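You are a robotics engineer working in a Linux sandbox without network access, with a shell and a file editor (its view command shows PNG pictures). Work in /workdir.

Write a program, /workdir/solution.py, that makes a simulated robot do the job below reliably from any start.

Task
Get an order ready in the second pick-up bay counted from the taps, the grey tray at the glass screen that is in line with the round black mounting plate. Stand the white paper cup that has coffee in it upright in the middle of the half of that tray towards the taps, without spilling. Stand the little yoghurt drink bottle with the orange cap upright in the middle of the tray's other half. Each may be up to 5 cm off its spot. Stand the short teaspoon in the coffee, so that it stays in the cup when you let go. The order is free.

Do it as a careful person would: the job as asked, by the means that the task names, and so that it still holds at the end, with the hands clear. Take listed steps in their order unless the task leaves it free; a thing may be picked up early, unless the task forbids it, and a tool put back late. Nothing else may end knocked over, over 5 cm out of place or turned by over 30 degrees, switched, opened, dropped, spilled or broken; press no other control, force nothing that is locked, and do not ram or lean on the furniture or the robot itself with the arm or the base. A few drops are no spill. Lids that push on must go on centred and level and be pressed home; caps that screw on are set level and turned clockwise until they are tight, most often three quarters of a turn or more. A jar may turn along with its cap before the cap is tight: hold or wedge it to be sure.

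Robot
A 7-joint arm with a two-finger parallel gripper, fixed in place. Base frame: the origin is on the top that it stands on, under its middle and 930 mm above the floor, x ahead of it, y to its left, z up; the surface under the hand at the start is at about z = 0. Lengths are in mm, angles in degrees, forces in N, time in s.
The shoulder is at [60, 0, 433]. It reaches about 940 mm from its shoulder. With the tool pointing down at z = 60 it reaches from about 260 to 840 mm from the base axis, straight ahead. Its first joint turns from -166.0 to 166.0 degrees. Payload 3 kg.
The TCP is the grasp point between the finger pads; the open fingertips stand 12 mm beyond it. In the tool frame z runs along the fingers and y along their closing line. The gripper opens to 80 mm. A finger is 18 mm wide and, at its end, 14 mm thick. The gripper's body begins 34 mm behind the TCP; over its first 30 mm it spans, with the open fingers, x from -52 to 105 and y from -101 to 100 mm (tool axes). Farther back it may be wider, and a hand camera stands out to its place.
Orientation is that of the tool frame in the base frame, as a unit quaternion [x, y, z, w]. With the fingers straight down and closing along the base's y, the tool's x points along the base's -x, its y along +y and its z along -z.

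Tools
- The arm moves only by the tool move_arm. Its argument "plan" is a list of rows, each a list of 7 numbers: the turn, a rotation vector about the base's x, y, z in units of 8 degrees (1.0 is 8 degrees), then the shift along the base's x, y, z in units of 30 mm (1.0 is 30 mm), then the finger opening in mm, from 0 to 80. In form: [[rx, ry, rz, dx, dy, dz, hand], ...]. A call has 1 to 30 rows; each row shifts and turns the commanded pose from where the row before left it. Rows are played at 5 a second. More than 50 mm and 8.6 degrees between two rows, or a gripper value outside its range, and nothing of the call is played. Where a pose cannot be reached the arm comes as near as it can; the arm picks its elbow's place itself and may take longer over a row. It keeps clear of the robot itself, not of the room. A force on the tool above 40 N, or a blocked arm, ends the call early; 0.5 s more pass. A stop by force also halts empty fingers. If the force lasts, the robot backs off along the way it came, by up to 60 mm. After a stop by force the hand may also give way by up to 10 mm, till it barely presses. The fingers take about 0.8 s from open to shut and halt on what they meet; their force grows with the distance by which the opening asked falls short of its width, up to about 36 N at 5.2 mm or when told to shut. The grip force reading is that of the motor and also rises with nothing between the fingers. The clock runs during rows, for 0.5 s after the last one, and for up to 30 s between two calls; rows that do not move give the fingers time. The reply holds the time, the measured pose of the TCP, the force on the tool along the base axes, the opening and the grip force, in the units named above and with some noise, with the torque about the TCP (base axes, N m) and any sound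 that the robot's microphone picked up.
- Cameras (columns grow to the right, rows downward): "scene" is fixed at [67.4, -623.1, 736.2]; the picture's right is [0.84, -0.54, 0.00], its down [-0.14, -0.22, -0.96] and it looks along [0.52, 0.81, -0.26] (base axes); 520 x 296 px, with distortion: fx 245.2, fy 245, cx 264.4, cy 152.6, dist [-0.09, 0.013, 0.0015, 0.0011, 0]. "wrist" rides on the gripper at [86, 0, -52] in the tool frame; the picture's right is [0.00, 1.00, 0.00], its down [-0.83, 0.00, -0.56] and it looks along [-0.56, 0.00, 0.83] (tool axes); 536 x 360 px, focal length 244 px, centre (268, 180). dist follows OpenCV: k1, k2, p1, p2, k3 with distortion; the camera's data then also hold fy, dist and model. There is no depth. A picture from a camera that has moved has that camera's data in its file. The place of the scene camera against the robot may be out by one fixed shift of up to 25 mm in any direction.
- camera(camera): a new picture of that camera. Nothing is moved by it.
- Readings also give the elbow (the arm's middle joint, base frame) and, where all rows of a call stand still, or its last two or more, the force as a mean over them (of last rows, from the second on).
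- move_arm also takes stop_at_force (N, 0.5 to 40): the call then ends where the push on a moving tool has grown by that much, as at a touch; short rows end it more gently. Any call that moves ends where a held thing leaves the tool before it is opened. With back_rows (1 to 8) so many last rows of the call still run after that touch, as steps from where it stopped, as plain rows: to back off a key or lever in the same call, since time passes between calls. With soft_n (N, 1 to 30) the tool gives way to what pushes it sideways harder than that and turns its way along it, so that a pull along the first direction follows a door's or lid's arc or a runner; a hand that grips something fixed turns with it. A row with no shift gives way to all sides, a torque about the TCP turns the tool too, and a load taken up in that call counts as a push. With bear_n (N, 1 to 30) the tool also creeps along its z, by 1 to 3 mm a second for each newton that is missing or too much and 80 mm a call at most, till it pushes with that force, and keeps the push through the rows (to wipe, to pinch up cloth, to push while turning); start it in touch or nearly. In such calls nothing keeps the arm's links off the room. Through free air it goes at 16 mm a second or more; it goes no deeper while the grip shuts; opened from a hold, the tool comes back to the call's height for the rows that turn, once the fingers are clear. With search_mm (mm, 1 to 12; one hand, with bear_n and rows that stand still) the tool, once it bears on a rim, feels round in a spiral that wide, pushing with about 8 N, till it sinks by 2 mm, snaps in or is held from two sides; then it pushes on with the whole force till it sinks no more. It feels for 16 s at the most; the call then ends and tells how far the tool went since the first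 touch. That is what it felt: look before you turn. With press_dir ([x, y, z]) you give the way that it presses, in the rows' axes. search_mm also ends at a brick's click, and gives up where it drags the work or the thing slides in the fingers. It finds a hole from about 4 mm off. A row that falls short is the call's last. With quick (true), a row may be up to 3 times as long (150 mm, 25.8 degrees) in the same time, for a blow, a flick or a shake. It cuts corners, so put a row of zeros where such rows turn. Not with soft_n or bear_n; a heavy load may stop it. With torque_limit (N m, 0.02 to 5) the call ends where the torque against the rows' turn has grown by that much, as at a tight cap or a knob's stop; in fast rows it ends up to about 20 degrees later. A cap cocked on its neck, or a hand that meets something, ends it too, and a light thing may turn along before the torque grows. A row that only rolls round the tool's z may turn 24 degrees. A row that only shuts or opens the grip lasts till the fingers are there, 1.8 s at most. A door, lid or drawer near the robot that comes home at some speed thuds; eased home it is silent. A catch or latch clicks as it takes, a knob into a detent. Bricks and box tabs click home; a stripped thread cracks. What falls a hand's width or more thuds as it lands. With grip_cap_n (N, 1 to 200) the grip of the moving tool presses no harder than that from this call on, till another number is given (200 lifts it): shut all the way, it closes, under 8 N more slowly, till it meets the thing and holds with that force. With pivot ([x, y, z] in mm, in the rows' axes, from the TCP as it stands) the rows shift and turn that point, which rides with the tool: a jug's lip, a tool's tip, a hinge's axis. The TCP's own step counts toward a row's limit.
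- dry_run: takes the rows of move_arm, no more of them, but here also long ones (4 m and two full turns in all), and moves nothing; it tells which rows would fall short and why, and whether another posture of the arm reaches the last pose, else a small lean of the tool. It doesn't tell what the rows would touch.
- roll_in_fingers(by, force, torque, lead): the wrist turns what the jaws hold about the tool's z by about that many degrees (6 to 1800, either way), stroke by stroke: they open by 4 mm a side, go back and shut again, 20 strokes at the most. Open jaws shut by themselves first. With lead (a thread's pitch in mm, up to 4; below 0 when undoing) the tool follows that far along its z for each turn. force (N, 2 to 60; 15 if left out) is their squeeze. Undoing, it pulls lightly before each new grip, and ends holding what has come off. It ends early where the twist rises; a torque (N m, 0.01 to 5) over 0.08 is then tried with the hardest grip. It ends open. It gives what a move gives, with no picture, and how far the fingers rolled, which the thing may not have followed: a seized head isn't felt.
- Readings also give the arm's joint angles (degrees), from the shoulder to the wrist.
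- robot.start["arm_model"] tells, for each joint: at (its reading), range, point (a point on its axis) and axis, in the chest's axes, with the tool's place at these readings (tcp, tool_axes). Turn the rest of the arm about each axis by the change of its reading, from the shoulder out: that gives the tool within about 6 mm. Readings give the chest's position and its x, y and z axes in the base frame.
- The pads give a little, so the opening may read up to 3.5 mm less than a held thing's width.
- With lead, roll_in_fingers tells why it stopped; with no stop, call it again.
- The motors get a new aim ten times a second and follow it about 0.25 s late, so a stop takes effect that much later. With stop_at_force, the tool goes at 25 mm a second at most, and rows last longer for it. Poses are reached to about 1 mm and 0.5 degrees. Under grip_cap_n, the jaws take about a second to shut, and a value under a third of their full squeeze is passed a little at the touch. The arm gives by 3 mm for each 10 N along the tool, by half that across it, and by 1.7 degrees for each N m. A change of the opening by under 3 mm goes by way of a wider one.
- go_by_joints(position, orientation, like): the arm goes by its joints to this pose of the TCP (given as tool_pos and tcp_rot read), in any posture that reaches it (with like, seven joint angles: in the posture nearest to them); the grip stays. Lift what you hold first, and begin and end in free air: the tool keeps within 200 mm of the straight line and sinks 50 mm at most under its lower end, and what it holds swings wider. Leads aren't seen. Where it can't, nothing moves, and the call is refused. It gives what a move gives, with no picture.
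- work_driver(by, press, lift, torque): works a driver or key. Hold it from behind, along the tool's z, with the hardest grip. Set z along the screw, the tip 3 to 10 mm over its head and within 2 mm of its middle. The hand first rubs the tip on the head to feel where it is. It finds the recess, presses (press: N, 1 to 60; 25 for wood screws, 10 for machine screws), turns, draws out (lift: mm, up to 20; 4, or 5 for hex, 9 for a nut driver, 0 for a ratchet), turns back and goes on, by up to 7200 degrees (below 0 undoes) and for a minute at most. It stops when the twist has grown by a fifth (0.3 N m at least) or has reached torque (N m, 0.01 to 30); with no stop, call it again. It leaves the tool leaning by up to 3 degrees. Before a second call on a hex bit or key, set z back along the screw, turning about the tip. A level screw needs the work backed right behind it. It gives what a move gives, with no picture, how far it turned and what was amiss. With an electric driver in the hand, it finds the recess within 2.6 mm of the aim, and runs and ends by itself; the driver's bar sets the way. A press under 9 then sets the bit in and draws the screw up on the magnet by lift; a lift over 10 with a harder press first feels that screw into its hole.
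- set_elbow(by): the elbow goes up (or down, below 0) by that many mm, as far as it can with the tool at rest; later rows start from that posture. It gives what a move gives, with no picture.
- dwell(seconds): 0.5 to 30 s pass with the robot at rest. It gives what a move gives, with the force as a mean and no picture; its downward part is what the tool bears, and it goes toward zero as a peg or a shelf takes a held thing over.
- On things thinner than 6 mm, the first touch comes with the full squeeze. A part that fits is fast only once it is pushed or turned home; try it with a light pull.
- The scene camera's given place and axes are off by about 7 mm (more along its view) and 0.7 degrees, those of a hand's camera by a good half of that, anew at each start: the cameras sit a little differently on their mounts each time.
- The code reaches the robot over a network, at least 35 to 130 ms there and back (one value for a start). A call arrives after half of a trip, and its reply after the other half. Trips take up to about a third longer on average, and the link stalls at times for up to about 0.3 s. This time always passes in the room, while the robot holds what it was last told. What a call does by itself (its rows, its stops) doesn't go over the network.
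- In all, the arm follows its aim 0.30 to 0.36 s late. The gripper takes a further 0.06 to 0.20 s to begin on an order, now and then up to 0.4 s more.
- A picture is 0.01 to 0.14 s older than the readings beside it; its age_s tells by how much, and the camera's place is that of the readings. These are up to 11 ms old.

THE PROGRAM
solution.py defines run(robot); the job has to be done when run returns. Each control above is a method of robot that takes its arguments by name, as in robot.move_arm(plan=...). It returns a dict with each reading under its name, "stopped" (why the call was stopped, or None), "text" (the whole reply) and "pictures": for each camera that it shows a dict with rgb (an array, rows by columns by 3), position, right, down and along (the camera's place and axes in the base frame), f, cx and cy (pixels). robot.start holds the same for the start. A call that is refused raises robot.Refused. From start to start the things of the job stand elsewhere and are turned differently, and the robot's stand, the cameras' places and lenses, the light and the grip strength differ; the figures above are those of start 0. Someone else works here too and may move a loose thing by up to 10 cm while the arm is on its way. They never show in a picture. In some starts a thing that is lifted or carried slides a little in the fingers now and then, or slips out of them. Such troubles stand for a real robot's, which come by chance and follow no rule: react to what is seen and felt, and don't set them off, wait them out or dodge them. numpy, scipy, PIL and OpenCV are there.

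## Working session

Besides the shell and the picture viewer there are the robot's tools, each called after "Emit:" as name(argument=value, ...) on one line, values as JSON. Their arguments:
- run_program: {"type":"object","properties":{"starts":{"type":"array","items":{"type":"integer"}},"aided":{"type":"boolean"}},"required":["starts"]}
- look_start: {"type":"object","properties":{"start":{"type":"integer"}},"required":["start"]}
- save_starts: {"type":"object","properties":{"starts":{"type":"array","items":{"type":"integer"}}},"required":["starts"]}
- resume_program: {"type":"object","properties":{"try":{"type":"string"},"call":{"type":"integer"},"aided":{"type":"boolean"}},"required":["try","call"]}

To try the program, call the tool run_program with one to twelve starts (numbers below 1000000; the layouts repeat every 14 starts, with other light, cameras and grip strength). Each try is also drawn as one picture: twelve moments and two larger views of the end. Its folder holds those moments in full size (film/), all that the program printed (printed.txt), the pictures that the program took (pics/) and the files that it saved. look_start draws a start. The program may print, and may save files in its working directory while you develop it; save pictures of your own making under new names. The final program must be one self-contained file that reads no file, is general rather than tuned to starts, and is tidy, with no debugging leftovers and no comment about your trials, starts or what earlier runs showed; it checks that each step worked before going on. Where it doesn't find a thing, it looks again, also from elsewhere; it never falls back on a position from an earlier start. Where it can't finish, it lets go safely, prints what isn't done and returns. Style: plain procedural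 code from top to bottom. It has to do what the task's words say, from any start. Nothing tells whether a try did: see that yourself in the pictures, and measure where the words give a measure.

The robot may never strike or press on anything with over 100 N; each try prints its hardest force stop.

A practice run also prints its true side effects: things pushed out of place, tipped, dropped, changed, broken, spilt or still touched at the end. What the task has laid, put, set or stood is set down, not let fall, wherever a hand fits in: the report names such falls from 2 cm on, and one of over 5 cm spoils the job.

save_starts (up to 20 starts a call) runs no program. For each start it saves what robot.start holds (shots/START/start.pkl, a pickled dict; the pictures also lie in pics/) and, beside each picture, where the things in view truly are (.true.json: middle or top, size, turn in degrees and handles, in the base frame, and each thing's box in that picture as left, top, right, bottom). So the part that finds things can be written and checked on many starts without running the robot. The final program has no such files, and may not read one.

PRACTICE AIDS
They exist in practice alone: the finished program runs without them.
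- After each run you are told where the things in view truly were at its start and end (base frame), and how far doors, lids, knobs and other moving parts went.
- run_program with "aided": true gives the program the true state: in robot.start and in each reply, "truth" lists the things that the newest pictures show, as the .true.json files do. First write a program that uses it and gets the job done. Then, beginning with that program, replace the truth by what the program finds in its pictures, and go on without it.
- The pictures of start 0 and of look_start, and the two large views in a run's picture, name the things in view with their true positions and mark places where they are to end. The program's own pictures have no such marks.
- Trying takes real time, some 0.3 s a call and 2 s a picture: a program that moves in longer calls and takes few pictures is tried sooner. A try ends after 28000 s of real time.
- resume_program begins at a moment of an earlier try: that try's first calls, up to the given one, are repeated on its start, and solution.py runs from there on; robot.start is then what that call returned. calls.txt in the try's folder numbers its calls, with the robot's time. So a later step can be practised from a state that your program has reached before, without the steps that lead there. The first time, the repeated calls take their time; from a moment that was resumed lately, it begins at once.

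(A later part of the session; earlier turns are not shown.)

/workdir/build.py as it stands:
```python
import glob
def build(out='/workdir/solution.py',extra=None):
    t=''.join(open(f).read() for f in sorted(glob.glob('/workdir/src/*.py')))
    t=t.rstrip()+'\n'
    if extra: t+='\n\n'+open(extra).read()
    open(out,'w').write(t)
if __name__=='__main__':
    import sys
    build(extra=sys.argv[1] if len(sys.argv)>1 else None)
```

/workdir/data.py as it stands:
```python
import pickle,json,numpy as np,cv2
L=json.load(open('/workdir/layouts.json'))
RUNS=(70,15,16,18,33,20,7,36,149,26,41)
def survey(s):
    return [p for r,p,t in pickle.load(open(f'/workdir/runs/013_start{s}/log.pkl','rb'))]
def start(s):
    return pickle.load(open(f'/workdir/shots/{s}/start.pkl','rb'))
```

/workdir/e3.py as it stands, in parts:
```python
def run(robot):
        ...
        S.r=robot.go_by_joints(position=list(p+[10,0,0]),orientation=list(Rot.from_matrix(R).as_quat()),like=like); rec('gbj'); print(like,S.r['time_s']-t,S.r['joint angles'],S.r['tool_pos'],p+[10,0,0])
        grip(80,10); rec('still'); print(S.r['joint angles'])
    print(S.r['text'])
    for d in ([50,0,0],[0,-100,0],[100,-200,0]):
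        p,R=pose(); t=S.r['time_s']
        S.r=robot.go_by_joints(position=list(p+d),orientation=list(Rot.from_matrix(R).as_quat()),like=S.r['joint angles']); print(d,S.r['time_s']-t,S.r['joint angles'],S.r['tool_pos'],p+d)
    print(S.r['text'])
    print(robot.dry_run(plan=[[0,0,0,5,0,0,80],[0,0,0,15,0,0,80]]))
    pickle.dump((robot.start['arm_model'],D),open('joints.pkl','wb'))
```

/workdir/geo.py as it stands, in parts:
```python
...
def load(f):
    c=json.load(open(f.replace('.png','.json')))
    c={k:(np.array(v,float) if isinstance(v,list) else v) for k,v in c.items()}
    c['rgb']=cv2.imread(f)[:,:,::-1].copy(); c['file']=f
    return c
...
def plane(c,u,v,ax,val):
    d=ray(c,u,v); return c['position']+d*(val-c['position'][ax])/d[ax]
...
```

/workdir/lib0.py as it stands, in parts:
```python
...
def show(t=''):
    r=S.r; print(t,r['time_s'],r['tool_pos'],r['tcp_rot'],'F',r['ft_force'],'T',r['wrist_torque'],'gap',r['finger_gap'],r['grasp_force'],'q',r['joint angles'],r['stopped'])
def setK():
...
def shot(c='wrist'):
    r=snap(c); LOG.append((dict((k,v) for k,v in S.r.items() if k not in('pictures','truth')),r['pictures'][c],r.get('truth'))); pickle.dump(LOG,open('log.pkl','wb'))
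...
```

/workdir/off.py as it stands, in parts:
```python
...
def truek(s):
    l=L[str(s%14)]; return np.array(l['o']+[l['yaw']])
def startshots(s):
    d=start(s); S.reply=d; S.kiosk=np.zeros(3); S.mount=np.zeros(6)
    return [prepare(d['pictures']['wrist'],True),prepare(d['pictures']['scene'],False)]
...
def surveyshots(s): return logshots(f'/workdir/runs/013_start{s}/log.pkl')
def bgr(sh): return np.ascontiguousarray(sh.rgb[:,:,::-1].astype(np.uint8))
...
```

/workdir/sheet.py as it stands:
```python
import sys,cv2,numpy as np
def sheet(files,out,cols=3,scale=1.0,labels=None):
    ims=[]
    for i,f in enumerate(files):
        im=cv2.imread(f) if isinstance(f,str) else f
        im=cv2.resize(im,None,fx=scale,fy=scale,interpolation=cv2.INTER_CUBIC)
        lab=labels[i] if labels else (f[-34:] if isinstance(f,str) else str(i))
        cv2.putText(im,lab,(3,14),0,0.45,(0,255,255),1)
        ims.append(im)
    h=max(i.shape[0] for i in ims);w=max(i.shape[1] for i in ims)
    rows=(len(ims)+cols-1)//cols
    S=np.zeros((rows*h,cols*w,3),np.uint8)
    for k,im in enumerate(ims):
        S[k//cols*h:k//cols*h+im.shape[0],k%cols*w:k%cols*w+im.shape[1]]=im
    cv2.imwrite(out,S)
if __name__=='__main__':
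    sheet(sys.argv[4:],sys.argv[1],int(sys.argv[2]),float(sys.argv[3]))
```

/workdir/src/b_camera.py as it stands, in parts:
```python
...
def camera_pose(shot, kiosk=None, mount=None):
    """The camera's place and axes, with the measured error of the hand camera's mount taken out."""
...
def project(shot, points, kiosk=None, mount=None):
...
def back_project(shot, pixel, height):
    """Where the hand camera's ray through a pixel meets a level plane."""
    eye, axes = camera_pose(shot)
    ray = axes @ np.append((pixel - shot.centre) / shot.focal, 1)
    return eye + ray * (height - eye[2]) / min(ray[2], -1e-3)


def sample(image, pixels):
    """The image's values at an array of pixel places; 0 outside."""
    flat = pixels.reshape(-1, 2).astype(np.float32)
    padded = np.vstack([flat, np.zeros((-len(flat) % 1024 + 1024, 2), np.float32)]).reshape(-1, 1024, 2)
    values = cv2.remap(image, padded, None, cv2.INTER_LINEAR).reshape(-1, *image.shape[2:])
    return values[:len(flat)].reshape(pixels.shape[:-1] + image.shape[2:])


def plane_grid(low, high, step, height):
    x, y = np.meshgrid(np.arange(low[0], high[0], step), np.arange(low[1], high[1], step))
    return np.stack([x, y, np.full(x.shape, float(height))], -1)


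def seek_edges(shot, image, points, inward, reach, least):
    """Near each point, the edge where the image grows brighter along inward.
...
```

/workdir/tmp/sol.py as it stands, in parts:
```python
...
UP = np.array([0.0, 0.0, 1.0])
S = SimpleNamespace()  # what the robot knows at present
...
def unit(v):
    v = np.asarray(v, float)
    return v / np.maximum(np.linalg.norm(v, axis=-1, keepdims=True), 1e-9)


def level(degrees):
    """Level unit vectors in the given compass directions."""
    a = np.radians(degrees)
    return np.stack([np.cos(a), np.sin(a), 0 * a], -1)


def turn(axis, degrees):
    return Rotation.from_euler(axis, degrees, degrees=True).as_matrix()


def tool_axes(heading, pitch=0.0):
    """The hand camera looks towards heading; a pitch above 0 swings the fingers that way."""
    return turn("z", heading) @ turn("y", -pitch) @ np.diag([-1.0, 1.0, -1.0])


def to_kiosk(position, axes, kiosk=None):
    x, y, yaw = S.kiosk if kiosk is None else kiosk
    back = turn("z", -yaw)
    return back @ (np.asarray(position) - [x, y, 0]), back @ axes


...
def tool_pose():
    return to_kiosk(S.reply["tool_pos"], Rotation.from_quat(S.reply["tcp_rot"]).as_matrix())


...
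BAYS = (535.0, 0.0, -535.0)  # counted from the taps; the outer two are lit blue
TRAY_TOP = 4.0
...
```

View /workdir/tmp/a.png

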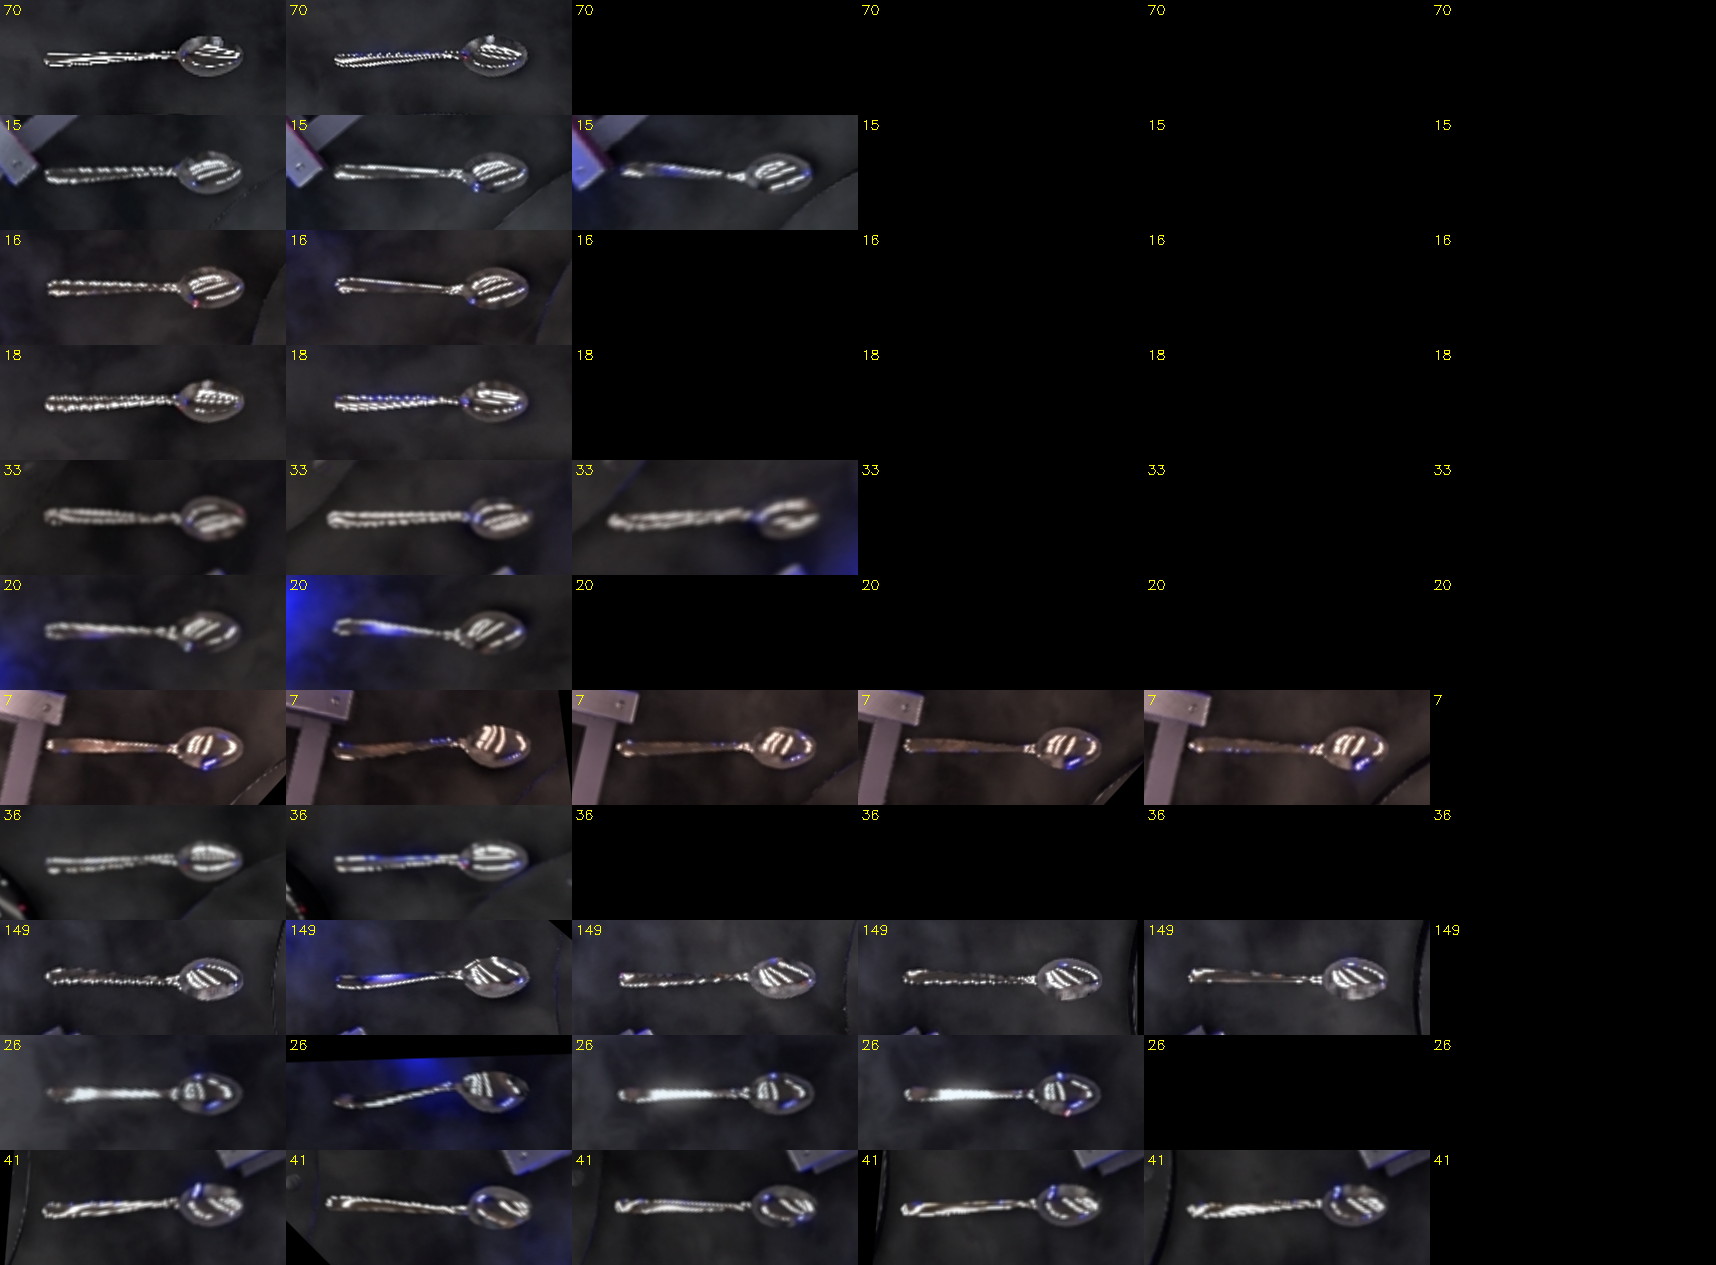

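```bash
cd /workdir; cat > src/d_things.py <<'E'

# ---------------------------------------------------------------- finding the things

CUP_TOP, CUP_RIM, CUP_MOUTH, COFFEE_TOP, COFFEE_RADIUS = 109.0, 45.5, 41.5, 74.0, 38.0
BOTTLE_TOP, CAP_MIDDLE, CAP_RADIUS = 107.0, 102.0, 17.0
PLATE, PLATE_RADIUS, PLATE_TOP = np.array([-10.0, -385.0]), 178.0, 18.0
CUP_STACKS = ((311, -257), (476, -251), (-317, -273), (-315, -447), (-508, -276), (-510, -460))
WORK_LOW, WORK_HIGH = np.array([-640.0, -560.0]), np.array([900.0, 70.0])


def ground(places):
    """The height of what lies under these places: counter, tray or mounting plate."""
    x, y = places[..., 0], places[..., 1]
    on_tray = (np.min([abs(x - bay) for bay in BAYS], 0) < 134) & (y > -80)
    return TRAY_TOP * on_tray + PLATE_TOP * (np.hypot(x - PLATE[0], y - PLATE[1]) < PLATE_RADIUS)


def standing(place):
    return np.array([place[0], place[1], ground(np.asarray(place))], float)


def ring(radius, height, count=24):
    return radius * level(np.arange(count) * 360 / count) + height * UP


def search_grid(near, reach, step):
    """Places on the work top within reach of a point."""
    grid = plane_grid(np.maximum(near[:2] - reach, WORK_LOW), np.minimum(near[:2] + reach, WORK_HIGH), step, 0)
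    grid[..., 2] = ground(grid)
    return grid


def cup_scores(shot, places):
    """How much each place looks like a white rim round dark coffee."""
    eye = camera_pose(shot)[0]
    shift = (eye - places) * [1, 1, 0] * (CUP_TOP - COFFEE_TOP) / max(eye[2] - COFFEE_TOP, 1)
    apart = np.linalg.norm(shift, axis=1)
    rim = project(shot, places[:, None] + ring(43.5, CUP_TOP - 1, 16))
    coffee = project(shot, (places + shift / 2 + CUP_TOP * UP)[:, None]
                     + ring(1, 0, 8) * (0.65 * (38 - apart / 2))[:, None, None])
    seen = sample(shot.clear, rim) > 0.99
    white = np.where(seen, sample(cv2.dilate(shot.light, np.ones((3, 3))), rim), 9)
    score = np.sort(white, 1)[:, 1] - np.sort(sample(shot.light, coffee), 1)[:, 5]
    usable = (seen.sum(1) >= 12) & (sample(shot.clear, coffee).min(1) > 0.99) & (apart < 52)
    return np.where(usable, score, 0)


def fit_cup(shot, place):
    """Fit the rim's and the coffee's outlines; gives the place and the share of them that fit."""
    eye, outward = camera_pose(shot)[0], ring(1, 0, 48)
    for reach in (7, 4, 2):
        place = standing(place)
        shift = (eye - place) * [1, 1, 0] * (CUP_TOP - COFFEE_TOP) / (eye[2] - COFFEE_TOP)
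        scale = (eye[2] - CUP_TOP) / (eye[2] - COFFEE_TOP)
        far_side = outward @ shift < 3
        mouth = np.linalg.norm(CUP_MOUTH * outward - shift, axis=1) < COFFEE_RADIUS * scale - 1
        coffee = np.linalg.norm(COFFEE_RADIUS * scale * outward + shift, axis=1) < CUP_MOUTH - 2
        model = np.vstack([ring(CUP_RIM, CUP_TOP - 1.5, 48)[far_side], ring(CUP_MOUTH, CUP_TOP - 1, 48)[mouth],
                           ring(COFFEE_RADIUS, COFFEE_TOP, 48)[coffee]])
        bright = np.vstack([-outward[far_side], outward[mouth], outward[coffee]])
        pixels, normal, seen, in_view = seek_edges(shot, shot.light, place + model, bright, reach, 0.1)
        if seen.sum() < 20:
            return place, 0.0
        fit = least_squares(
            lambda xy: ((project(shot, np.append(xy, place[2]) + model) - pixels) * normal).sum(1)[seen],
            place[:2], loss="cauchy", f_scale=reach / 3)
        place[:2] = fit.x
    millimetre = shot.focal[0] / np.linalg.norm(eye - place - CUP_TOP * UP)
    return place, (abs(fit.fun) < max(0.8, 1.2 * millimetre)).sum() / in_view.sum()


def find_cup(shot, near, reach):
    """The upright cup that has coffee in it, as (quality, pose), or None."""
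    places = search_grid(near, reach, 4).reshape(-1, 3)
    places = places[sample(shot.clear, project(shot, places + CUP_TOP * UP)) > 0]
    scores = cup_scores(shot, places)
    found = [(0.0, None)]
    for _ in range(3):
        if len(scores) and scores.max() > 0.45:
            place, share = fit_cup(shot, places[scores.argmax()])
            found.append((share, np.append(place, 0)))
            scores[np.linalg.norm(places - places[scores.argmax()], axis=1) < 40] = 0
    share, pose = max(found, key=lambda item: item[0])
    return (share, pose) if share > 0.6 else None


def orange_blobs(shot):
    """The outlines of the orange patches that are wholly in view."""
    hue, saturation, value = cv2.split(cv2.cvtColor(cv2.GaussianBlur(shot.rgb, (0, 0), 0.7), cv2.COLOR_RGB2HSV))
    mask = ((hue > 8) & (hue < 52) & (saturation > 0.5) & (value > 55)).astype(np.uint8)
    mask = cv2.morphologyEx(mask, cv2.MORPH_OPEN, np.ones((3, 3), np.uint8))
    inside = cv2.erode(shot.clear, np.ones((3, 3)), borderType=cv2.BORDER_CONSTANT, borderValue=0)
    outlines = cv2.findContours(mask, cv2.RETR_EXTERNAL, cv2.CHAIN_APPROX_NONE)[0]
    return [cv2.convexHull(outline) for outline in outlines
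            if cv2.contourArea(outline) > 25 and inside[outline[:, 0, 1], outline[:, 0, 0]].all()]


def middle_and_area(outline):
    moments = cv2.moments(outline)
    return np.array([moments["m10"], moments["m01"]]) / moments["m00"], moments["m00"]


def find_bottle(shot, near, reach):
    """The upright bottle under its orange cap, as (quality, pose), or None."""
    cap = np.vstack([ring(CAP_RADIUS, BOTTLE_TOP - 0.5), ring(CAP_RADIUS, 2 * CAP_MIDDLE - BOTTLE_TOP)])
    found = [(0.0, None)]
    for blob in orange_blobs(shot):
        middle, area = middle_and_area(blob)
        area += cv2.arcLength(blob, True) / 2
        place = standing(back_project(shot, middle, CAP_MIDDLE))
        place[:2] = back_project(shot, middle, CAP_MIDDLE + place[2])[:2]
        if (abs(place - near)[:2] > reach).any() or (place[:2] < WORK_LOW).any() or (place[:2] > WORK_HIGH).any():
            continue
        outline = cv2.convexHull(project(shot, place + cap).astype(np.float32))
        shared = cv2.intersectConvexConvex(outline, blob.astype(np.float32))[0] * area / cv2.contourArea(blob)
        expected = cv2.contourArea(outline)
        shoulder = sample(shot.rgb, project(shot, place + ring(20.5, 72)))
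        if np.sort(shoulder.min(1))[-5] > 45:
            found.append((min(shared, expected) / max(area, expected), np.append(place, 0)))
    share, pose = max(found, key=lambda item: item[0])
    return (share, pose) if share > 0.68 else None


def spoon_model():
    """Points on the handle, on the bowl and round about; x runs towards the bowl."""
    handle = [(x, y * np.interp(x, (-60, 20), (3.5, 1.5))) for x in np.linspace(-68, 21, 24) for y in (-1, 0, 1)]
    bowl = [(47 + r * 22 * x, r * 13.5 * y) for r in (0.3, 0.6, 0.9) for x, y, _ in ring(1, 0, 16)]
    around = [(x, side * y) for x in np.linspace(-68, 16, 15) for side in (-1, 1) for y in (9, 14)]
    around += [(47 + 27 * x, 19 * y) for x, y, _ in ring(1, 0, 20) if x > -0.8]
    around += [(x, y) for x in (-74, -77, -80) for y in (-3, 0, 3)]
    return [np.array([(x, y, np.interp(x, (-70, 20, 47, 70), (2, 14, 5, 10))) for x, y in part])
            for part in (handle, bowl, around)]


def open_counter(shot):
    """A mask of the picture without the fingers and the tall or shiny things that are known."""
    mask = shot.clear.copy()
    solids = [np.vstack([ring(86, 0), ring(86, 26)]) + [*stack, 0] for stack in CUP_STACKS]
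    solids += [np.vstack([ring(50, 0), ring(48, 152)]) + [*stack, 0] for stack in CUP_STACKS]
    solids.append(np.array([(x, y, z) for x in (584, 734) for y in (-566, -189) for z in (0, 22)], float))
    for name, foot, top in (("cup", 33, 48), ("bottle", 28, 24)):
        if name in S.things:
            solids.append(S.things[name][:3] + np.vstack([ring(foot, 0), ring(top, CUP_TOP)]))
    for solid in solids:
        pixels = project(shot, solid)
        pixels = pixels[pixels[:, 0] > -9e3].astype(np.int32)
        if len(pixels):
            cv2.fillConvexPoly(mask, cv2.convexHull(pixels), 0)
    return mask


def find_spoon(shot, near, reach):
    """The spoon lying flat, found by its glints, as (quality, pose), or None."""
    step, eye = 1.5, camera_pose(shot)[0]
    grid = search_grid(near, reach + 90, step) + 8 * UP
    pixels = project(shot, grid)
    seen = (sample(open_counter(shot), pixels) > 0.99) & (np.linalg.norm(grid - eye, axis=2) < 2.2 * eye[2])
    light = np.log(sample(cv2.GaussianBlur(shot.rgb[..., :2].min(2), (0, 0), 0.6), pixels) + 20)
    glint = cv2.morphologyEx(light, cv2.MORPH_TOPHAT, cv2.getStructuringElement(cv2.MORPH_ELLIPSE, (11, 11)))
    glint = cv2.GaussianBlur(np.clip(glint / 0.4 - 0.15, 0, 1) * seen, (0, 0), 0.8).astype(np.float32)
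    parts, corner = spoon_model(), grid[0, 0, :2]

    def score(poses):
        forth, foot = level(poses[:, 2])[:, None], np.c_[poses[:, :2], ground(poses)][:, None]
        means = []
        for part in parts:
            points = foot + part[:, :1] * forth + part[:, 1:2] * np.cross(UP, forth) + part[:, 2:] * UP
            points = eye + (points - eye) * (foot[..., 2:] + 8 - eye[2]) / (points[..., 2:] - eye[2])
            means.append(sample(glint, (points[..., :2] - corner) / step))
        handle = np.sqrt(means[0].reshape(len(poses), 4, -1).mean(2) + 1e-4).mean(1) ** 2
        return np.sqrt(handle * means[1].mean(1)) - 1.5 * means[2].mean(1)

    coarse, guesses = cv2.resize(glint, None, fx=0.5, fy=0.5, interpolation=cv2.INTER_AREA), []
    for heading in range(0, 360, 8):
        pattern = np.zeros((61, 61), np.float32)
        for part, weight in zip(parts, (1, 1, -2)):
            cells = np.round(part @ turn("z", heading).T / (2 * step)).astype(int) + 30
            np.add.at(pattern, (cells[:, 1], cells[:, 0]), weight / len(part))
        response = cv2.filter2D(coarse, -1, pattern, borderType=cv2.BORDER_CONSTANT)
        j, i = np.unravel_index(response.argmax(), response.shape)
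        guesses.append((*(corner + step * (2 * np.array([i, j]) + 0.5)), heading))
    guesses = np.array(guesses)
    nudges = np.array([(x, y, a) for x in range(-2, 3) for y in range(-2, 3) for a in range(-2, 3)], float)
    best = []
    for pose in guesses[np.argsort(-score(guesses))[:4]]:
        for size in (2.5, 1.5, 0.8, 0.4):
            scores = score(pose + size * nudges)
            pose = pose + size * nudges[scores.argmax()]
        best.append((scores.max(), np.append(standing(pose), pose[2] % 360)))
    quality, pose = max(best, key=lambda item: item[0])
    return (quality, pose) if quality > 0.0 else None


FINDERS = {"cup": find_cup, "bottle": find_bottle, "spoon": find_spoon}

E
cat > t6.py <<'E'
from off import *
F=pickle.load(open('tmp/fits.pkl','rb'))
for name in sys.argv[1:]:
  print(name)
  for s in RUNS:
    sh=startshots(s)[:1]+surveyshots(s); S.kiosk,S.mount=F[s]; l=L[str(s%14)]; c=np.array(l[name]); S.things={n:standing(l[n]) for n in('cup','bottle')}
    print('%4d'%s,end=' '); t=time.time()
    for x in sh:
        r=FINDERS[name](x,camera_pose(x)[0],800)
        if r is None: print('     -     ',end='|'); continue
        e=r[1][:2]-c[:2]
        if np.hypot(*e)>15: print('%.2f FALSE '%r[0],end='|')
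        elif name=='spoon': e=turn('z',-l['spoon_yaw'])[:2,:2]@e; print('%.2f %.0f %.0f %.0f°'%(r[0],*e,(r[1][3]-l['spoon_yaw']+180)%360-180),end='|')
        else: print('%.2f %.1f %.1f'%(r[0],*e),end='|')
    print('%.1fs'%((time.time()-t)/7))
E
python3 t6.py cup bottle spoon
```

```text
cup
  70      -     |1.00 1.2 1.4|     -     |     -     |     -     |0.97 -0.4 0.6|     -     |0.1s
  15      -     |     -     |     -     |     -     |     -     |0.98 1.3 1.7|     -     |0.0s
  16      -     |     -     |     -     |     -     |     -     |0.97 3.2 2.4|     -     |0.0s
  18 0.80 1.7 1.4|0.93 0.2 2.1|     -     |     -     |0.97 0.0 2.0|0.91 -2.2 1.9|     -     |0.0s
  33      -     |     -     |     -     |     -     |     -     |     -     |     -     |0.0s
  20      -     |     -     |     -     |     -     |     -     |0.63 1.0 0.9|     -     |0.0s
   7      -     |     -     |     -     |     -     |     -     |     -     |     -     |0.0s
  36      -     |     -     |     -     |     -     |     -     |     -     |     -     |0.0s
 149      -     |     -     |     -     |     -     |0.97 2.3 0.6|1.00 0.6 0.2|     -     |0.0s
  26      -     |0.89 1.7 0.7|     -     |     -     |1.00 2.3 0.8|0.94 0.3 0.5|     -     |0.0s
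  41      -     |     -     |     -     |     -     |     -     |     -     |     -     |0.0s
bottle
  70 0.75 -3.1 -1.6|0.87 -1.5 -1.6|     -     |0.94 -1.6 -0.6|0.96 -1.7 0.4|     -     |0.96 0.2 -0.4|0.0s
  15      -     |0.77 -1.3 -2.7|     -     |     -     |     -     |0.87 -1.1 -1.5|     -     |0.0s
  16 0.89 1.0 0.7|0.96 -1.1 -0.1|     -     |     -     |     -     |     -     |0.98 0.3 0.4|0.0s
  18 0.77 -1.3 -3.6|0.88 -2.2 -0.8|     -     |     -     |0.87 -1.3 -1.5|     -     |     -     |0.0s
  33 0.79 -0.3 -2.6|0.74 -0.8 -1.7|     -     |     -     |0.91 -0.0 -0.5|0.90 -1.2 0.3|     -     |0.0s
  20 0.88 -0.9 0.5|0.98 -1.5 0.3|     -     |0.87 -2.8 0.7|0.96 -1.1 0.8|     -     |0.97 -2.3 0.9|0.0s
   7      -     |0.76 -2.0 -3.3|     -     |     -     |     -     |0.88 -1.6 -2.1|     -     |0.0s
  36 0.98 -0.1 2.0|0.91 -0.8 -0.1|     -     |     -     |0.95 -0.6 0.5|     -     |0.95 -0.5 0.3|0.0s
 149 0.85 -1.2 -2.0|0.88 -1.3 -1.1|     -     |0.89 -1.5 -1.3|0.92 -0.6 -0.8|     -     |0.90 0.6 -0.5|0.0s
  26      -     |0.76 -4.8 -0.6|     -     |     -     |     -     |0.91 -2.9 0.5|     -     |0.0s
  41      -     |     -     |     -     |     -     |     -     |0.85 -3.0 -0.1|     -     |0.0s
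spoon
  70 0.80 -0 0 1°|0.41 FALSE |0.75 -1 -0 1°|0.70 -1 -0 2°|0.31 FALSE |0.35 FALSE |0.52 FALSE |0.2s
  15 0.73 -1 -0 -1°|0.64 3 -1 -1°|0.77 -2 -1 1°|0.69 0 -0 0°|0.61 -2 1 0°|0.28 FALSE |0.67 -1 -0 -1°|0.2s
  16 0.78 -0 -0 0°|0.27 FALSE |0.77 0 -0 0°|0.67 -1 1 0°|0.27 FALSE |0.44 FALSE |0.20 FALSE |0.3s
  18 0.67 2 0 0°|0.25 FALSE |0.79 -1 0 0°|0.77 -2 0 1°|0.27 FALSE |0.47 FALSE |0.32 8 1 -0°|0.3s
  33 0.18 FALSE |0.22 FALSE |0.76 1 -0 -0°|0.78 0 0 1°|0.06 FALSE |0.43 FALSE |0.73 -0 0 2°|0.2s
  20 0.25 FALSE |0.21 FALSE |0.73 -4 1 -0°|0.69 -4 2 -1°|0.24 FALSE |0.24 FALSE |0.28 0 4 174°|0.2s
   7 0.62 -1 1 2°|0.65 -2 -0 -1°|0.69 -1 0 1°|0.72 -2 -0 0°|0.64 -2 -0 0°|0.42 FALSE |0.63 -2 0 -0°|0.2s
  36 0.72 -3 1 4°|0.23 FALSE |0.74 -3 1 4°|0.77 -2 1 2°|0.23 FALSE |0.40 FALSE |0.25 FALSE |0.3s
 149 0.57 4 -0 2°|0.69 -2 -2 -0°|0.64 3 -1 1°|0.58 -1 -2 1°|0.66 -1 -1 0°|0.20 FALSE |0.63 -1 -0 -0°|0.2s
  26 0.68 -1 -1 4°|0.66 -2 -1 0°|0.61 1 -2 3°|0.47 2 -2 4°|0.65 -2 -2 1°|0.37 FALSE |0.70 -2 -1 0°|0.2s
  41 0.70 -2 -0 0°|0.74 -1 1 2°|0.71 -0 1 -1°|0.72 -2 1 0°|0.72 -2 0 2°|0.43 FALSE |0.73 -2 0 2°|0.3s
```

```bash
cd /workdir; cat > t7.py <<'E'
from off import *
F=pickle.load(open('tmp/fits.pkl','rb'))
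ims=[];lab=[]
for s in RUNS:
    sh=startshots(s)[:1]+surveyshots(s); S.kiosk,S.mount=F[s]; l=L[str(s%14)]; c=np.array(l['spoon']); S.things={n:standing(l[n]) for n in('cup','bottle')}
    for x in sh:
        r=find_spoon(x,camera_pose(x)[0],800)
        if r and r[0]>.27 and np.hypot(*(r[1][:2]-c[:2]))>15:
            g=plane_grid((-100,-40),(100,40),.7,0)@turn('z',r[1][3]).T+r[1][:3]+[0,0,8]
            ims.append(sample(x.rgb,project(x,g))[::-1,:,::-1].astype(np.uint8)); lab.append('%d %.2f %s'%(s,r[0],r[1].round()))
    l=L[str(s%14)]; place=standing(l['cup']); out=ring(1,0,48); obs=[]
    for x in sh:
        r=find_cup(x,camera_pose(x)[0],800)
        if r:
            eye=camera_pose(x)[0]; d=unit((eye-place)*[1,1,0]); m=out@d<-.6
            px,n,seen,_=seek_edges(x,x.light,place+ring(38,74,48)[m],out[m],8,.1)
            z=least_squares(lambda z:((project(x,place+ring(38,z[0],48)[m])-px)*n).sum(1)[seen],[74.],loss='cauchy').x[0]
            m=out@d<-.3; px,n,seen,_=seek_edges(x,x.light,place+ring(45.5,107.5,48)[m],-out[m],3,.1)
            z2=least_squares(lambda z:((project(x,place+ring(z[0],107.5,48)[m])-px)*n).sum(1)[seen],[45.],loss='cauchy').x[0]
            m=out@d>.5; px,n,seen,_=seek_edges(x,x.light,place+ring(41.5,108,48)[m],out[m],3,.1)
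            z3=least_squares(lambda z:((project(x,place+ring(z[0],108,48)[m])-px)*n).sum(1)[seen],[41.],loss='cauchy').x[0]
            print(s,'slope %.2f coffee z %.1f rim %.1f mouth %.1f'%(np.hypot(*(eye-place)[:2])/(eye[2]-109),z,z2,z3),l['cup'][2])
sheet(ims,'tmp/a.png',6,1,labels=lab)
E
python3 t7.py
```

```text
70 slope 1.55 coffee z 75.2 rim 47.6 mouth 40.8 59.0
70 slope 1.09 coffee z 75.2 rim 45.9 mouth 41.9 59.0
15 slope 1.25 coffee z 75.0 rim 47.6 mouth 39.8 59.0
16 slope 1.64 coffee z 75.8 rim 49.7 mouth 38.4 55.0
18 slope 1.33 coffee z 73.2 rim 47.4 mouth 39.1 55.0
18 slope 1.14 coffee z 74.4 rim 47.1 mouth 39.4 55.0
18 slope 1.08 coffee z 75.1 rim 47.1 mouth 40.0 55.0
18 slope 0.95 coffee z 77.3 rim 46.8 mouth 39.8 55.0
20 slope 0.83 coffee z 73.1 rim 47.0 mouth 40.3 55.0
149 slope 1.67 coffee z 75.5 rim 47.6 mouth 39.6 55.0
149 slope 0.93 coffee z 74.6 rim 46.4 mouth 41.1 55.0
26 slope 1.27 coffee z 73.9 rim 47.0 mouth 39.5 55.0
26 slope 1.47 coffee z 75.2 rim 47.7 mouth 39.4 55.0
26 slope 0.70 coffee z 74.0 rim 46.3 mouth 41.1 55.0
```

View /workdir/tmp/a.png

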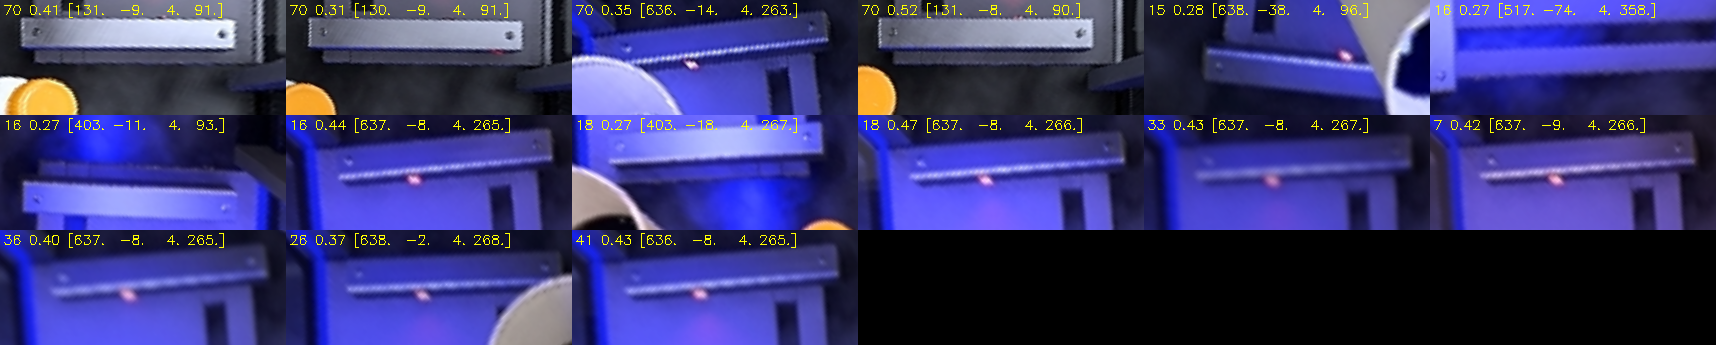

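```bash
cd /workdir; python3 - <<'E'
t=open('src/d_things.py').read()
t=t.replace("109.0, 45.5, 41.5, 74.0, 38.0","110.0, 46.2, 40.8, 75.0, 38.0")
t=t.replace("""    for name, foot, top in""","""    solids += [np.array([(bay + side * x, y, z) for x in (99, 138) for y in (-94, 70) for z in (2, 14)], float)
               for bay in BAYS for side in (-1, 1)]
    for name, foot, top in""")
t=t.replace("if quality > 0.0 else","if quality > 0.4 else")
open('src/d_things.py','w').write(t)
E
python3 t6.py cup spoon | cut -c1-140; cat > t8.py <<'E'
from off import *
from geo import load,plane,tri,toK
c=load('shots/94/pics/000_scene.png'); print('pole',plane(c,625/1.5,238/1.5,2,105),'corners',[plane(c,u/1.5,v/1.5,2,100).round() for u,v in((471,188),(637,262),(652,158),(503,133))])
c=load('shots/10/pics/000_scene.png'); print('pole',plane(c,637/1.5,(768-540)/1.5,2,105))
E
python3 t8.py
```

```text
cup
  70      -     |1.00 0.1 -0.5|     -     |     -     |     -     |0.81 -1.4 -1.1|     -     |0.1s
  15      -     |     -     |     -     |     -     |     -     |0.98 -0.0 0.3|     -     |0.0s
  16      -     |     -     |     -     |     -     |     -     |0.97 1.4 1.1|     -     |0.0s
  18 0.83 0.4 -0.3|0.98 -0.4 0.3|     -     |     -     |0.92 -0.8 0.5|0.79 -1.8 0.3|     -     |0.0s
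  33      -     |     -     |     -     |     -     |     -     |     -     |     -     |0.0s
  20      -     |     -     |     -     |     -     |     -     |0.84 -0.6 0.6|     -     |0.0s
   7      -     |     -     |     -     |     -     |     -     |     -     |     -     |0.0s
  36      -     |     -     |     -     |     -     |     -     |     -     |     -     |0.0s
 149      -     |     -     |     -     |     -     |0.97 0.1 0.7|1.00 -0.8 -0.2|     -     |0.0s
  26      -     |1.00 -0.2 -0.2|     -     |     -     |1.00 0.2 0.9|0.94 -1.0 0.3|     -     |0.0s
  41      -     |     -     |     -     |     -     |     -     |     -     |     -     |0.0s
spoon
  70 0.80 -0 0 1°|     -     |0.75 -1 -0 1°|0.70 -1 -0 2°|     -     |     -     |     -     |0.3s
  15 0.74 -1 0 -1°|0.64 3 -1 -1°|0.78 -1 -1 1°|0.74 -1 -0 0°|0.60 -2 1 0°|     -     |0.70 -3 0 -0°|0.3s
  16 0.78 -0 -0 0°|     -     |0.77 0 -0 0°|0.67 -1 1 0°|     -     |     -     |     -     |0.3s
  18 0.67 2 0 0°|     -     |0.79 -1 0 0°|0.77 -2 0 1°|     -     |     -     |     -     |0.3s
  33      -     |     -     |0.76 1 -0 -0°|0.78 0 0 1°|     -     |     -     |0.73 -0 0 2°|0.3s
  20      -     |     -     |0.73 -4 1 -0°|0.69 -4 2 -1°|     -     |     -     |     -     |0.3s
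   7 0.62 -1 1 2°|0.67 -2 -0 -1°|0.69 -1 0 1°|0.72 -2 -0 0°|0.66 -2 0 -0°|     -     |0.65 -2 0 -0°|0.3s
  36 0.72 -3 1 4°|     -     |0.74 -3 1 4°|0.77 -2 1 2°|     -     |     -     |     -     |0.3s
 149 0.57 4 -0 2°|0.69 -2 -2 -0°|0.64 3 -1 1°|0.58 -1 -2 1°|0.66 -1 -1 0°|     -     |0.63 -1 -0 -0°|0.3s
  26 0.68 -1 -1 4°|0.66 -2 -1 0°|0.61 1 -2 3°|0.47 2 -2 4°|0.65 -2 -2 1°|     -     |0.70 -2 -1 0°|0.3s
  41 0.70 -2 -0 0°|0.73 -1 1 2°|0.71 -0 1 -1°|0.72 -2 1 0°|0.71 -2 0 1°|     -     |0.73 -2 0 2°|0.3s
pole [-163.   167.2  105. ] corners [array([141., 205., 100.]), array([-193.,  206.,  100.]), array([-201., -127.,  100.]), array([144.,  -5., 100.])]
pole [-148.4  162.6  105. ]
```

```bash
cd /workdir; cat > src/e_room.py <<'E'

# ---------------------------------------------------------------- free space

CELL, FAR = 4.0, 120
ROOM_LOW, ROOM_HIGH = np.array([-760.0, -1100.0, -8.0]), np.array([960.0, 140.0, 900.0])


def add_solid(field, low, high, radius=0.0):
    """Enter a box, widened all round by radius, in a field of distances to the nearest solid."""
    low, high, reach = np.asarray(low, float), np.asarray(high, float), FAR + radius
    first = np.clip((low - reach - ROOM_LOW) / CELL, 0, field.shape).astype(int)
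    last = np.clip((high + reach - ROOM_LOW) / CELL + 1, 0, field.shape).astype(int)
    x, y, z = (np.maximum(np.maximum(a - c, c - b), 0).astype(np.float32)
               for a, b, c in ((low[k], high[k], ROOM_LOW[k] + CELL * np.arange(first[k], last[k])) for k in range(3)))
    across = np.maximum(np.hypot(x[:, None], y) - np.float32(radius), 0)
    part = field[first[0]:last[0], first[1]:last[1], first[2]:last[2]]
    np.minimum(part, np.minimum(np.sqrt(across[..., None] ** 2 + z ** 2) + 0.5, FAR).astype(np.uint8), out=part)


def add_post(field, place, radius, bottom, top):
    add_solid(field, (place[0], place[1], bottom), (place[0], place[1], top), radius)


def furnished_room():
    """The distance field of the kiosk's fixed parts and of the robot's own stand."""
    field = np.full(((ROOM_HIGH - ROOM_LOW) / CELL).astype(int), FAR, np.uint8)
    for low, high in (((-900, -1100, -20), (1000, 200, 0)),  # counter
                      ((-900, 84, 0), (1000, 200, 1000)),  # glass screen
                      ((-900, 14, 158), (800, 100, 181)),  # its ledge
                      ((895, -1100, 0), (1000, 200, 1000)),  # wall
                      ((-900, -1100, 0), (-650, 200, 400)),  # supplies at the far end
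                      ((588, -562, 0), (730, -193, 22)),  # drip tray
                      ((635, -530, 280), (680, -240, 530)),  # spouts and handles
                      ((625, -468, 400), (695, -388, 635)),  # the tall handle
                      ((660, -530, 350), (760, -240, 405)),  # shanks
                      ((742, -556, 338), (818, -218, 415))):  # bar
        add_solid(field, low, high)
    add_post(field, (790, -380), 50, 0, 350)
    add_post(field, PLATE, PLATE_RADIUS + 2, 0, PLATE_TOP)
    for bay in BAYS:
        add_solid(field, (bay - 134, -80, 0), (bay + 134, 85, TRAY_TOP))
        for side in (-1, 1):
            add_solid(field, (bay + side * 115 - 11, -92, 0), (bay + side * 115 + 11, 58, 16))
            add_solid(field, (bay + side * 140 - 12, 55, 0), (bay + side * 140 + 12, 100, 160))
    for stack in CUP_STACKS:
        add_post(field, stack, 82, 0, 27)
        add_post(field, stack, 49, 0, 152)
    for place, radius, top in (((-25, 30, 0), 225, 104), ((60, 0, 0), 100, 320), ((-155, 165, 0), 45, 1000)):
        add_post(field, to_kiosk(place, np.eye(3))[0], radius, 0, top)
    return field


def room_with(things):
    """The distance field with these loose things in it."""
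    field = S.room.copy()
    for name, pose in things.items():
        if name == "cup":
            add_post(field, pose, 39, 0, pose[2] + 60)
            add_post(field, pose, CUP_RIM, pose[2] + 60, pose[2] + CUP_TOP)
        elif name == "bottle":
            add_post(field, pose, 24, 0, pose[2] + 80)
            add_post(field, pose, CAP_RADIUS + 1, 0, pose[2] + BOTTLE_TOP)
        else:
            for along, radius in ((-58, 13), (-32, 13), (-6, 13), (20, 13), (50, 21)):
                add_post(field, pose[:3] + along * level(pose[3]), radius, 0, pose[2] + 15)
    return field


def without(name):
    return {other: pose for other, pose in S.things.items() if other != name}


def room_round(field, centres, radii):
    """The least room left round a set of balls (the last axis but one of centres)."""
    cells = np.clip((centres - ROOM_LOW) / CELL + 0.5, 0, np.array(field.shape) - 1).astype(np.int32)
    return (field[cells[..., 0], cells[..., 1], cells[..., 2]] - radii).min(-1)


def balls_room(field, positions, axes, balls):
    """The room round balls (x, y, z, radius) that ride with the tool, for many poses."""
    return room_round(field, positions[..., None, :] + balls[..., :3] @ axes.swapaxes(-1, -2), balls[..., 3])


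HAND_BALLS = np.array(
    [(0, y, z, r) for y in np.linspace(-84, 84, 7) for z, r in ((-53, 23), (-78, 27))]  # body
    + [(-43, y, z, 13) for y in (-8, 8) for z in (-55, -75)] + [(-27, 0, -62, 19)]  # its connector
    + [(90, 0, -57, 33), (55, 0, -85, 22)]  # camera
    + [(0, 0, -125, 47), (0, 0, -160, 50), (0, -64, -131, 31)], float)  # flange


def finger_balls(gap):
    return np.array([(0, side * (gap / 2 + y), z, r) for side in (-1, 1)
                     for y, z, r in ((7, 4, 11), (8, -10, 12), (13, -26, 15))], float)


# ---------------------------------------------------------------- the arm

def forward(joints):
    """For joint angles (..., 7) in degrees: the tool's position and axes, the joints' points and axes."""
    model = S.robot.start["arm_model"]
    shoulder = np.array(S.robot.start["chest position"])
    angles = np.radians(joints - model["at"])[..., None, None]
    spin = np.broadcast_to(turn("z", -S.kiosk[2]), joints.shape[:-1] + (3, 3))
    shift = to_kiosk(shoulder, np.eye(3))[0]
    points, axes = [], []
    for k, (point, axis) in enumerate(zip(np.array(model["point"]), unit(model["axis"]))):
        points.append(spin @ point + shift)
        axes.append(spin @ axis)
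        cross = np.cross(np.eye(3), axis)
        angle = angles[..., k, :, :]
        spin = spin @ (np.eye(3) + np.sin(angle) * cross + (1 - np.cos(angle)) * (cross @ cross))
        shift = points[-1] - spin @ point
    return (spin @ model["tcp"] + shift, spin @ np.array(model["tool_axes"]).T,
            np.stack(points, -2), np.stack(axes, -2))


def arm_room(field, joints):
    """The room round the arm's links, less an allowance for their posture."""
    _, _, points, axes = forward(joints)
    shoulder, upper, elbow, wrist, last = (points[..., k, :] for k in (1, 2, 3, 5, 6))
    hinge, forearm, bend, down = (axes[..., k, :] for k in (3, 4, 5, 6))
    beside = last - wrist - ((last - wrist) * down).sum(-1, keepdims=True) * down
    balls = [(shoulder + 0.6 * (upper - shoulder), 68), (upper, 68), (elbow + 50 * hinge, 65), (elbow - 50 * hinge, 65)]
    balls += [(wrist - back * forearm + out * bend, radius) for back, out, radius in (
        (384, 0, 64), (330, 0, 62), (275, 0, 62), (225, 0, 62), (175, 35, 55), (125, 65, 48), (70, 80, 48),
        (0, 78, 58), (0, 0, 58))]
    balls += [(wrist + beside / 2, 58), (wrist + beside - 30 * down, 56), (wrist + beside + 20 * down, 56)]
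    return room_round(field, np.stack([centre for centre, _ in balls], -2), np.array([r + 10 for _, r in balls]))


def joint_slack(joints):
    """How far the nearest joint is from its limit."""
    low, high = np.array(S.robot.start["arm_model"]["range"]).T
    return np.minimum(joints - low, high - joints).min(-1)


def steer(joints, positions, axes, rounds):
    """Bring the tool towards poses by the least joint motion, as the arm itself does; gives the miss too."""
    low, high = np.array(S.robot.start["arm_model"]["range"]).T
    for _ in range(rounds):
        position, frame, points, hinges = forward(joints)
        twist = Rotation.from_matrix(axes @ frame.swapaxes(-1, -2)).as_rotvec()
        error = np.concatenate([(positions - position) / 300, twist], -1)
        miss = np.linalg.norm(error, axis=-1, keepdims=True)
        rates = np.concatenate([np.cross(hinges, position[:, None] - points) / 300, hinges], -1)
        pull = np.linalg.solve(rates.swapaxes(1, 2) @ rates + 1e-3 * np.eye(6),
                               (error / np.maximum(miss / 0.6, 1))[..., None])
        joints = np.clip(joints + np.degrees(rates @ pull)[..., 0], low, high)
    return joints, 300 * miss[:, 0]


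def joints_now():
    return np.array(S.reply["joint angles"], float)


def postures(positions, axes, count):
    """Up to count arm postures for each pose: the poses' numbers and the joint angles."""
    which = np.repeat(np.arange(len(positions)), count)
    seeds = S.random.uniform((-50, -40, -90, 50, -120, 0, -170), (50, 70, 90, 140, 120, 130, 90), (len(which), 7))
    ahead = (positions[which] - to_kiosk(np.zeros(3), np.eye(3))[0]) @ turn("z", S.kiosk[2]).T
    seeds[:, 0] += np.degrees(np.arctan2(ahead[:, 1], ahead[:, 0])) - seeds[:, 2] / 2
    seeds[::count] = joints_now()
    joints, miss = steer(seeds, positions[which], axes[which], 16)
    good = (miss < 1) & (joint_slack(joints) > 4) & (joints[:, 3] < 158)
    return which[good], joints[good]

E
cat > t9.py <<'E'
from off import *
def setup(s):
    d=start(s); S.robot=SimpleNamespace(start=d); S.reply=d; S.kiosk=truek(s); S.mount=np.zeros(6); S.random=np.random.default_rng(0)
    return d
if __name__=='__main__':
  ims=[]
  for s in (0,69,31,94):
    sh=startshots(s)[1]; d=setup(s); t=time.time(); S.room=furnished_room(); print(time.time()-t)
    q=joints_now(); p,R,_,_=forward(q); print(p,tool_pose()[0],arm_room(S.room,q),balls_room(S.room,p,R,np.vstack([HAND_BALLS,finger_balls(80)])))
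    im=cv2.resize((255*(bgr(sh)/255)**.7).astype(np.uint8),None,fx=1.8,fy=1.8,interpolation=cv2.INTER_CUBIC)
    def box(lo,hi,c=(0,255,0)):
        for k in range(3):
            for a in(0,1):
                for b in(0,1):
                    P=np.zeros((20,3)); P[:,k]=np.linspace(lo[k],hi[k],20); P[:,(k+1)%3]=(lo,hi)[a][(k+1)%3]; P[:,(k+2)%3]=(lo,hi)[b][(k+2)%3]
                    u=project(sh,P); u=u[(abs(u)<2000).all(1)]
                    if len(u): cv2.polylines(im,[(u*1.8).astype(np.int32)],False,c)
    for lo,hi in(((635,-530,280),(680,-240,530)),((625,-468,400),(695,-388,635)),((742,-556,338),(818,-218,415)),((895,-900,0),(896,84,600))): box(lo,hi)
    rec=[]; o=sol.room_round; sol.room_round=lambda f,c,r:rec.append((c,r)) or 0
    arm_room(S.room,q); balls_room(S.room,p,R,np.vstack([HAND_BALLS,finger_balls(80)])); sol.room_round=o
    e=camera_pose(sh)[0]
    for k,(c,r) in enumerate(rec):
        for ci,ri in zip(c,r):
            ri=ri-10*(k==0); v=unit(ci-e); a=unit(np.cross(v,UP)); b=np.cross(v,a); u=project(sh,ci+ri*(ring(1,0)[:,:1]*a+ring(1,0)[:,1:2]*b))
            if (abs(u)<2000).all(): cv2.polylines(im,[(u*1.8).astype(np.int32)],True,(0,0,255) if k==0 else (0,255,255))
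    ims.append(im)
  sheet(ims,'tmp/a.png',2,1)
E
python3 t9.py
```

```text
0.13411688804626465
[ 326.7 -396.3  375.2] [ 326.4 -396.4  374.9] 42 70.0
0.10164594650268555
[ 108.5 -210.4  327.5] [ 108.2 -210.3  327.8] 42 70.0
0.08952474594116211
[ -21.3 -258.3  333.7] [ -21.2 -258.2  333.4] 42 70.0
0.08174347877502441
[ 759.4 -337.8  429.9] [ 759.6 -338.5  429.9] -67 -32.0
```

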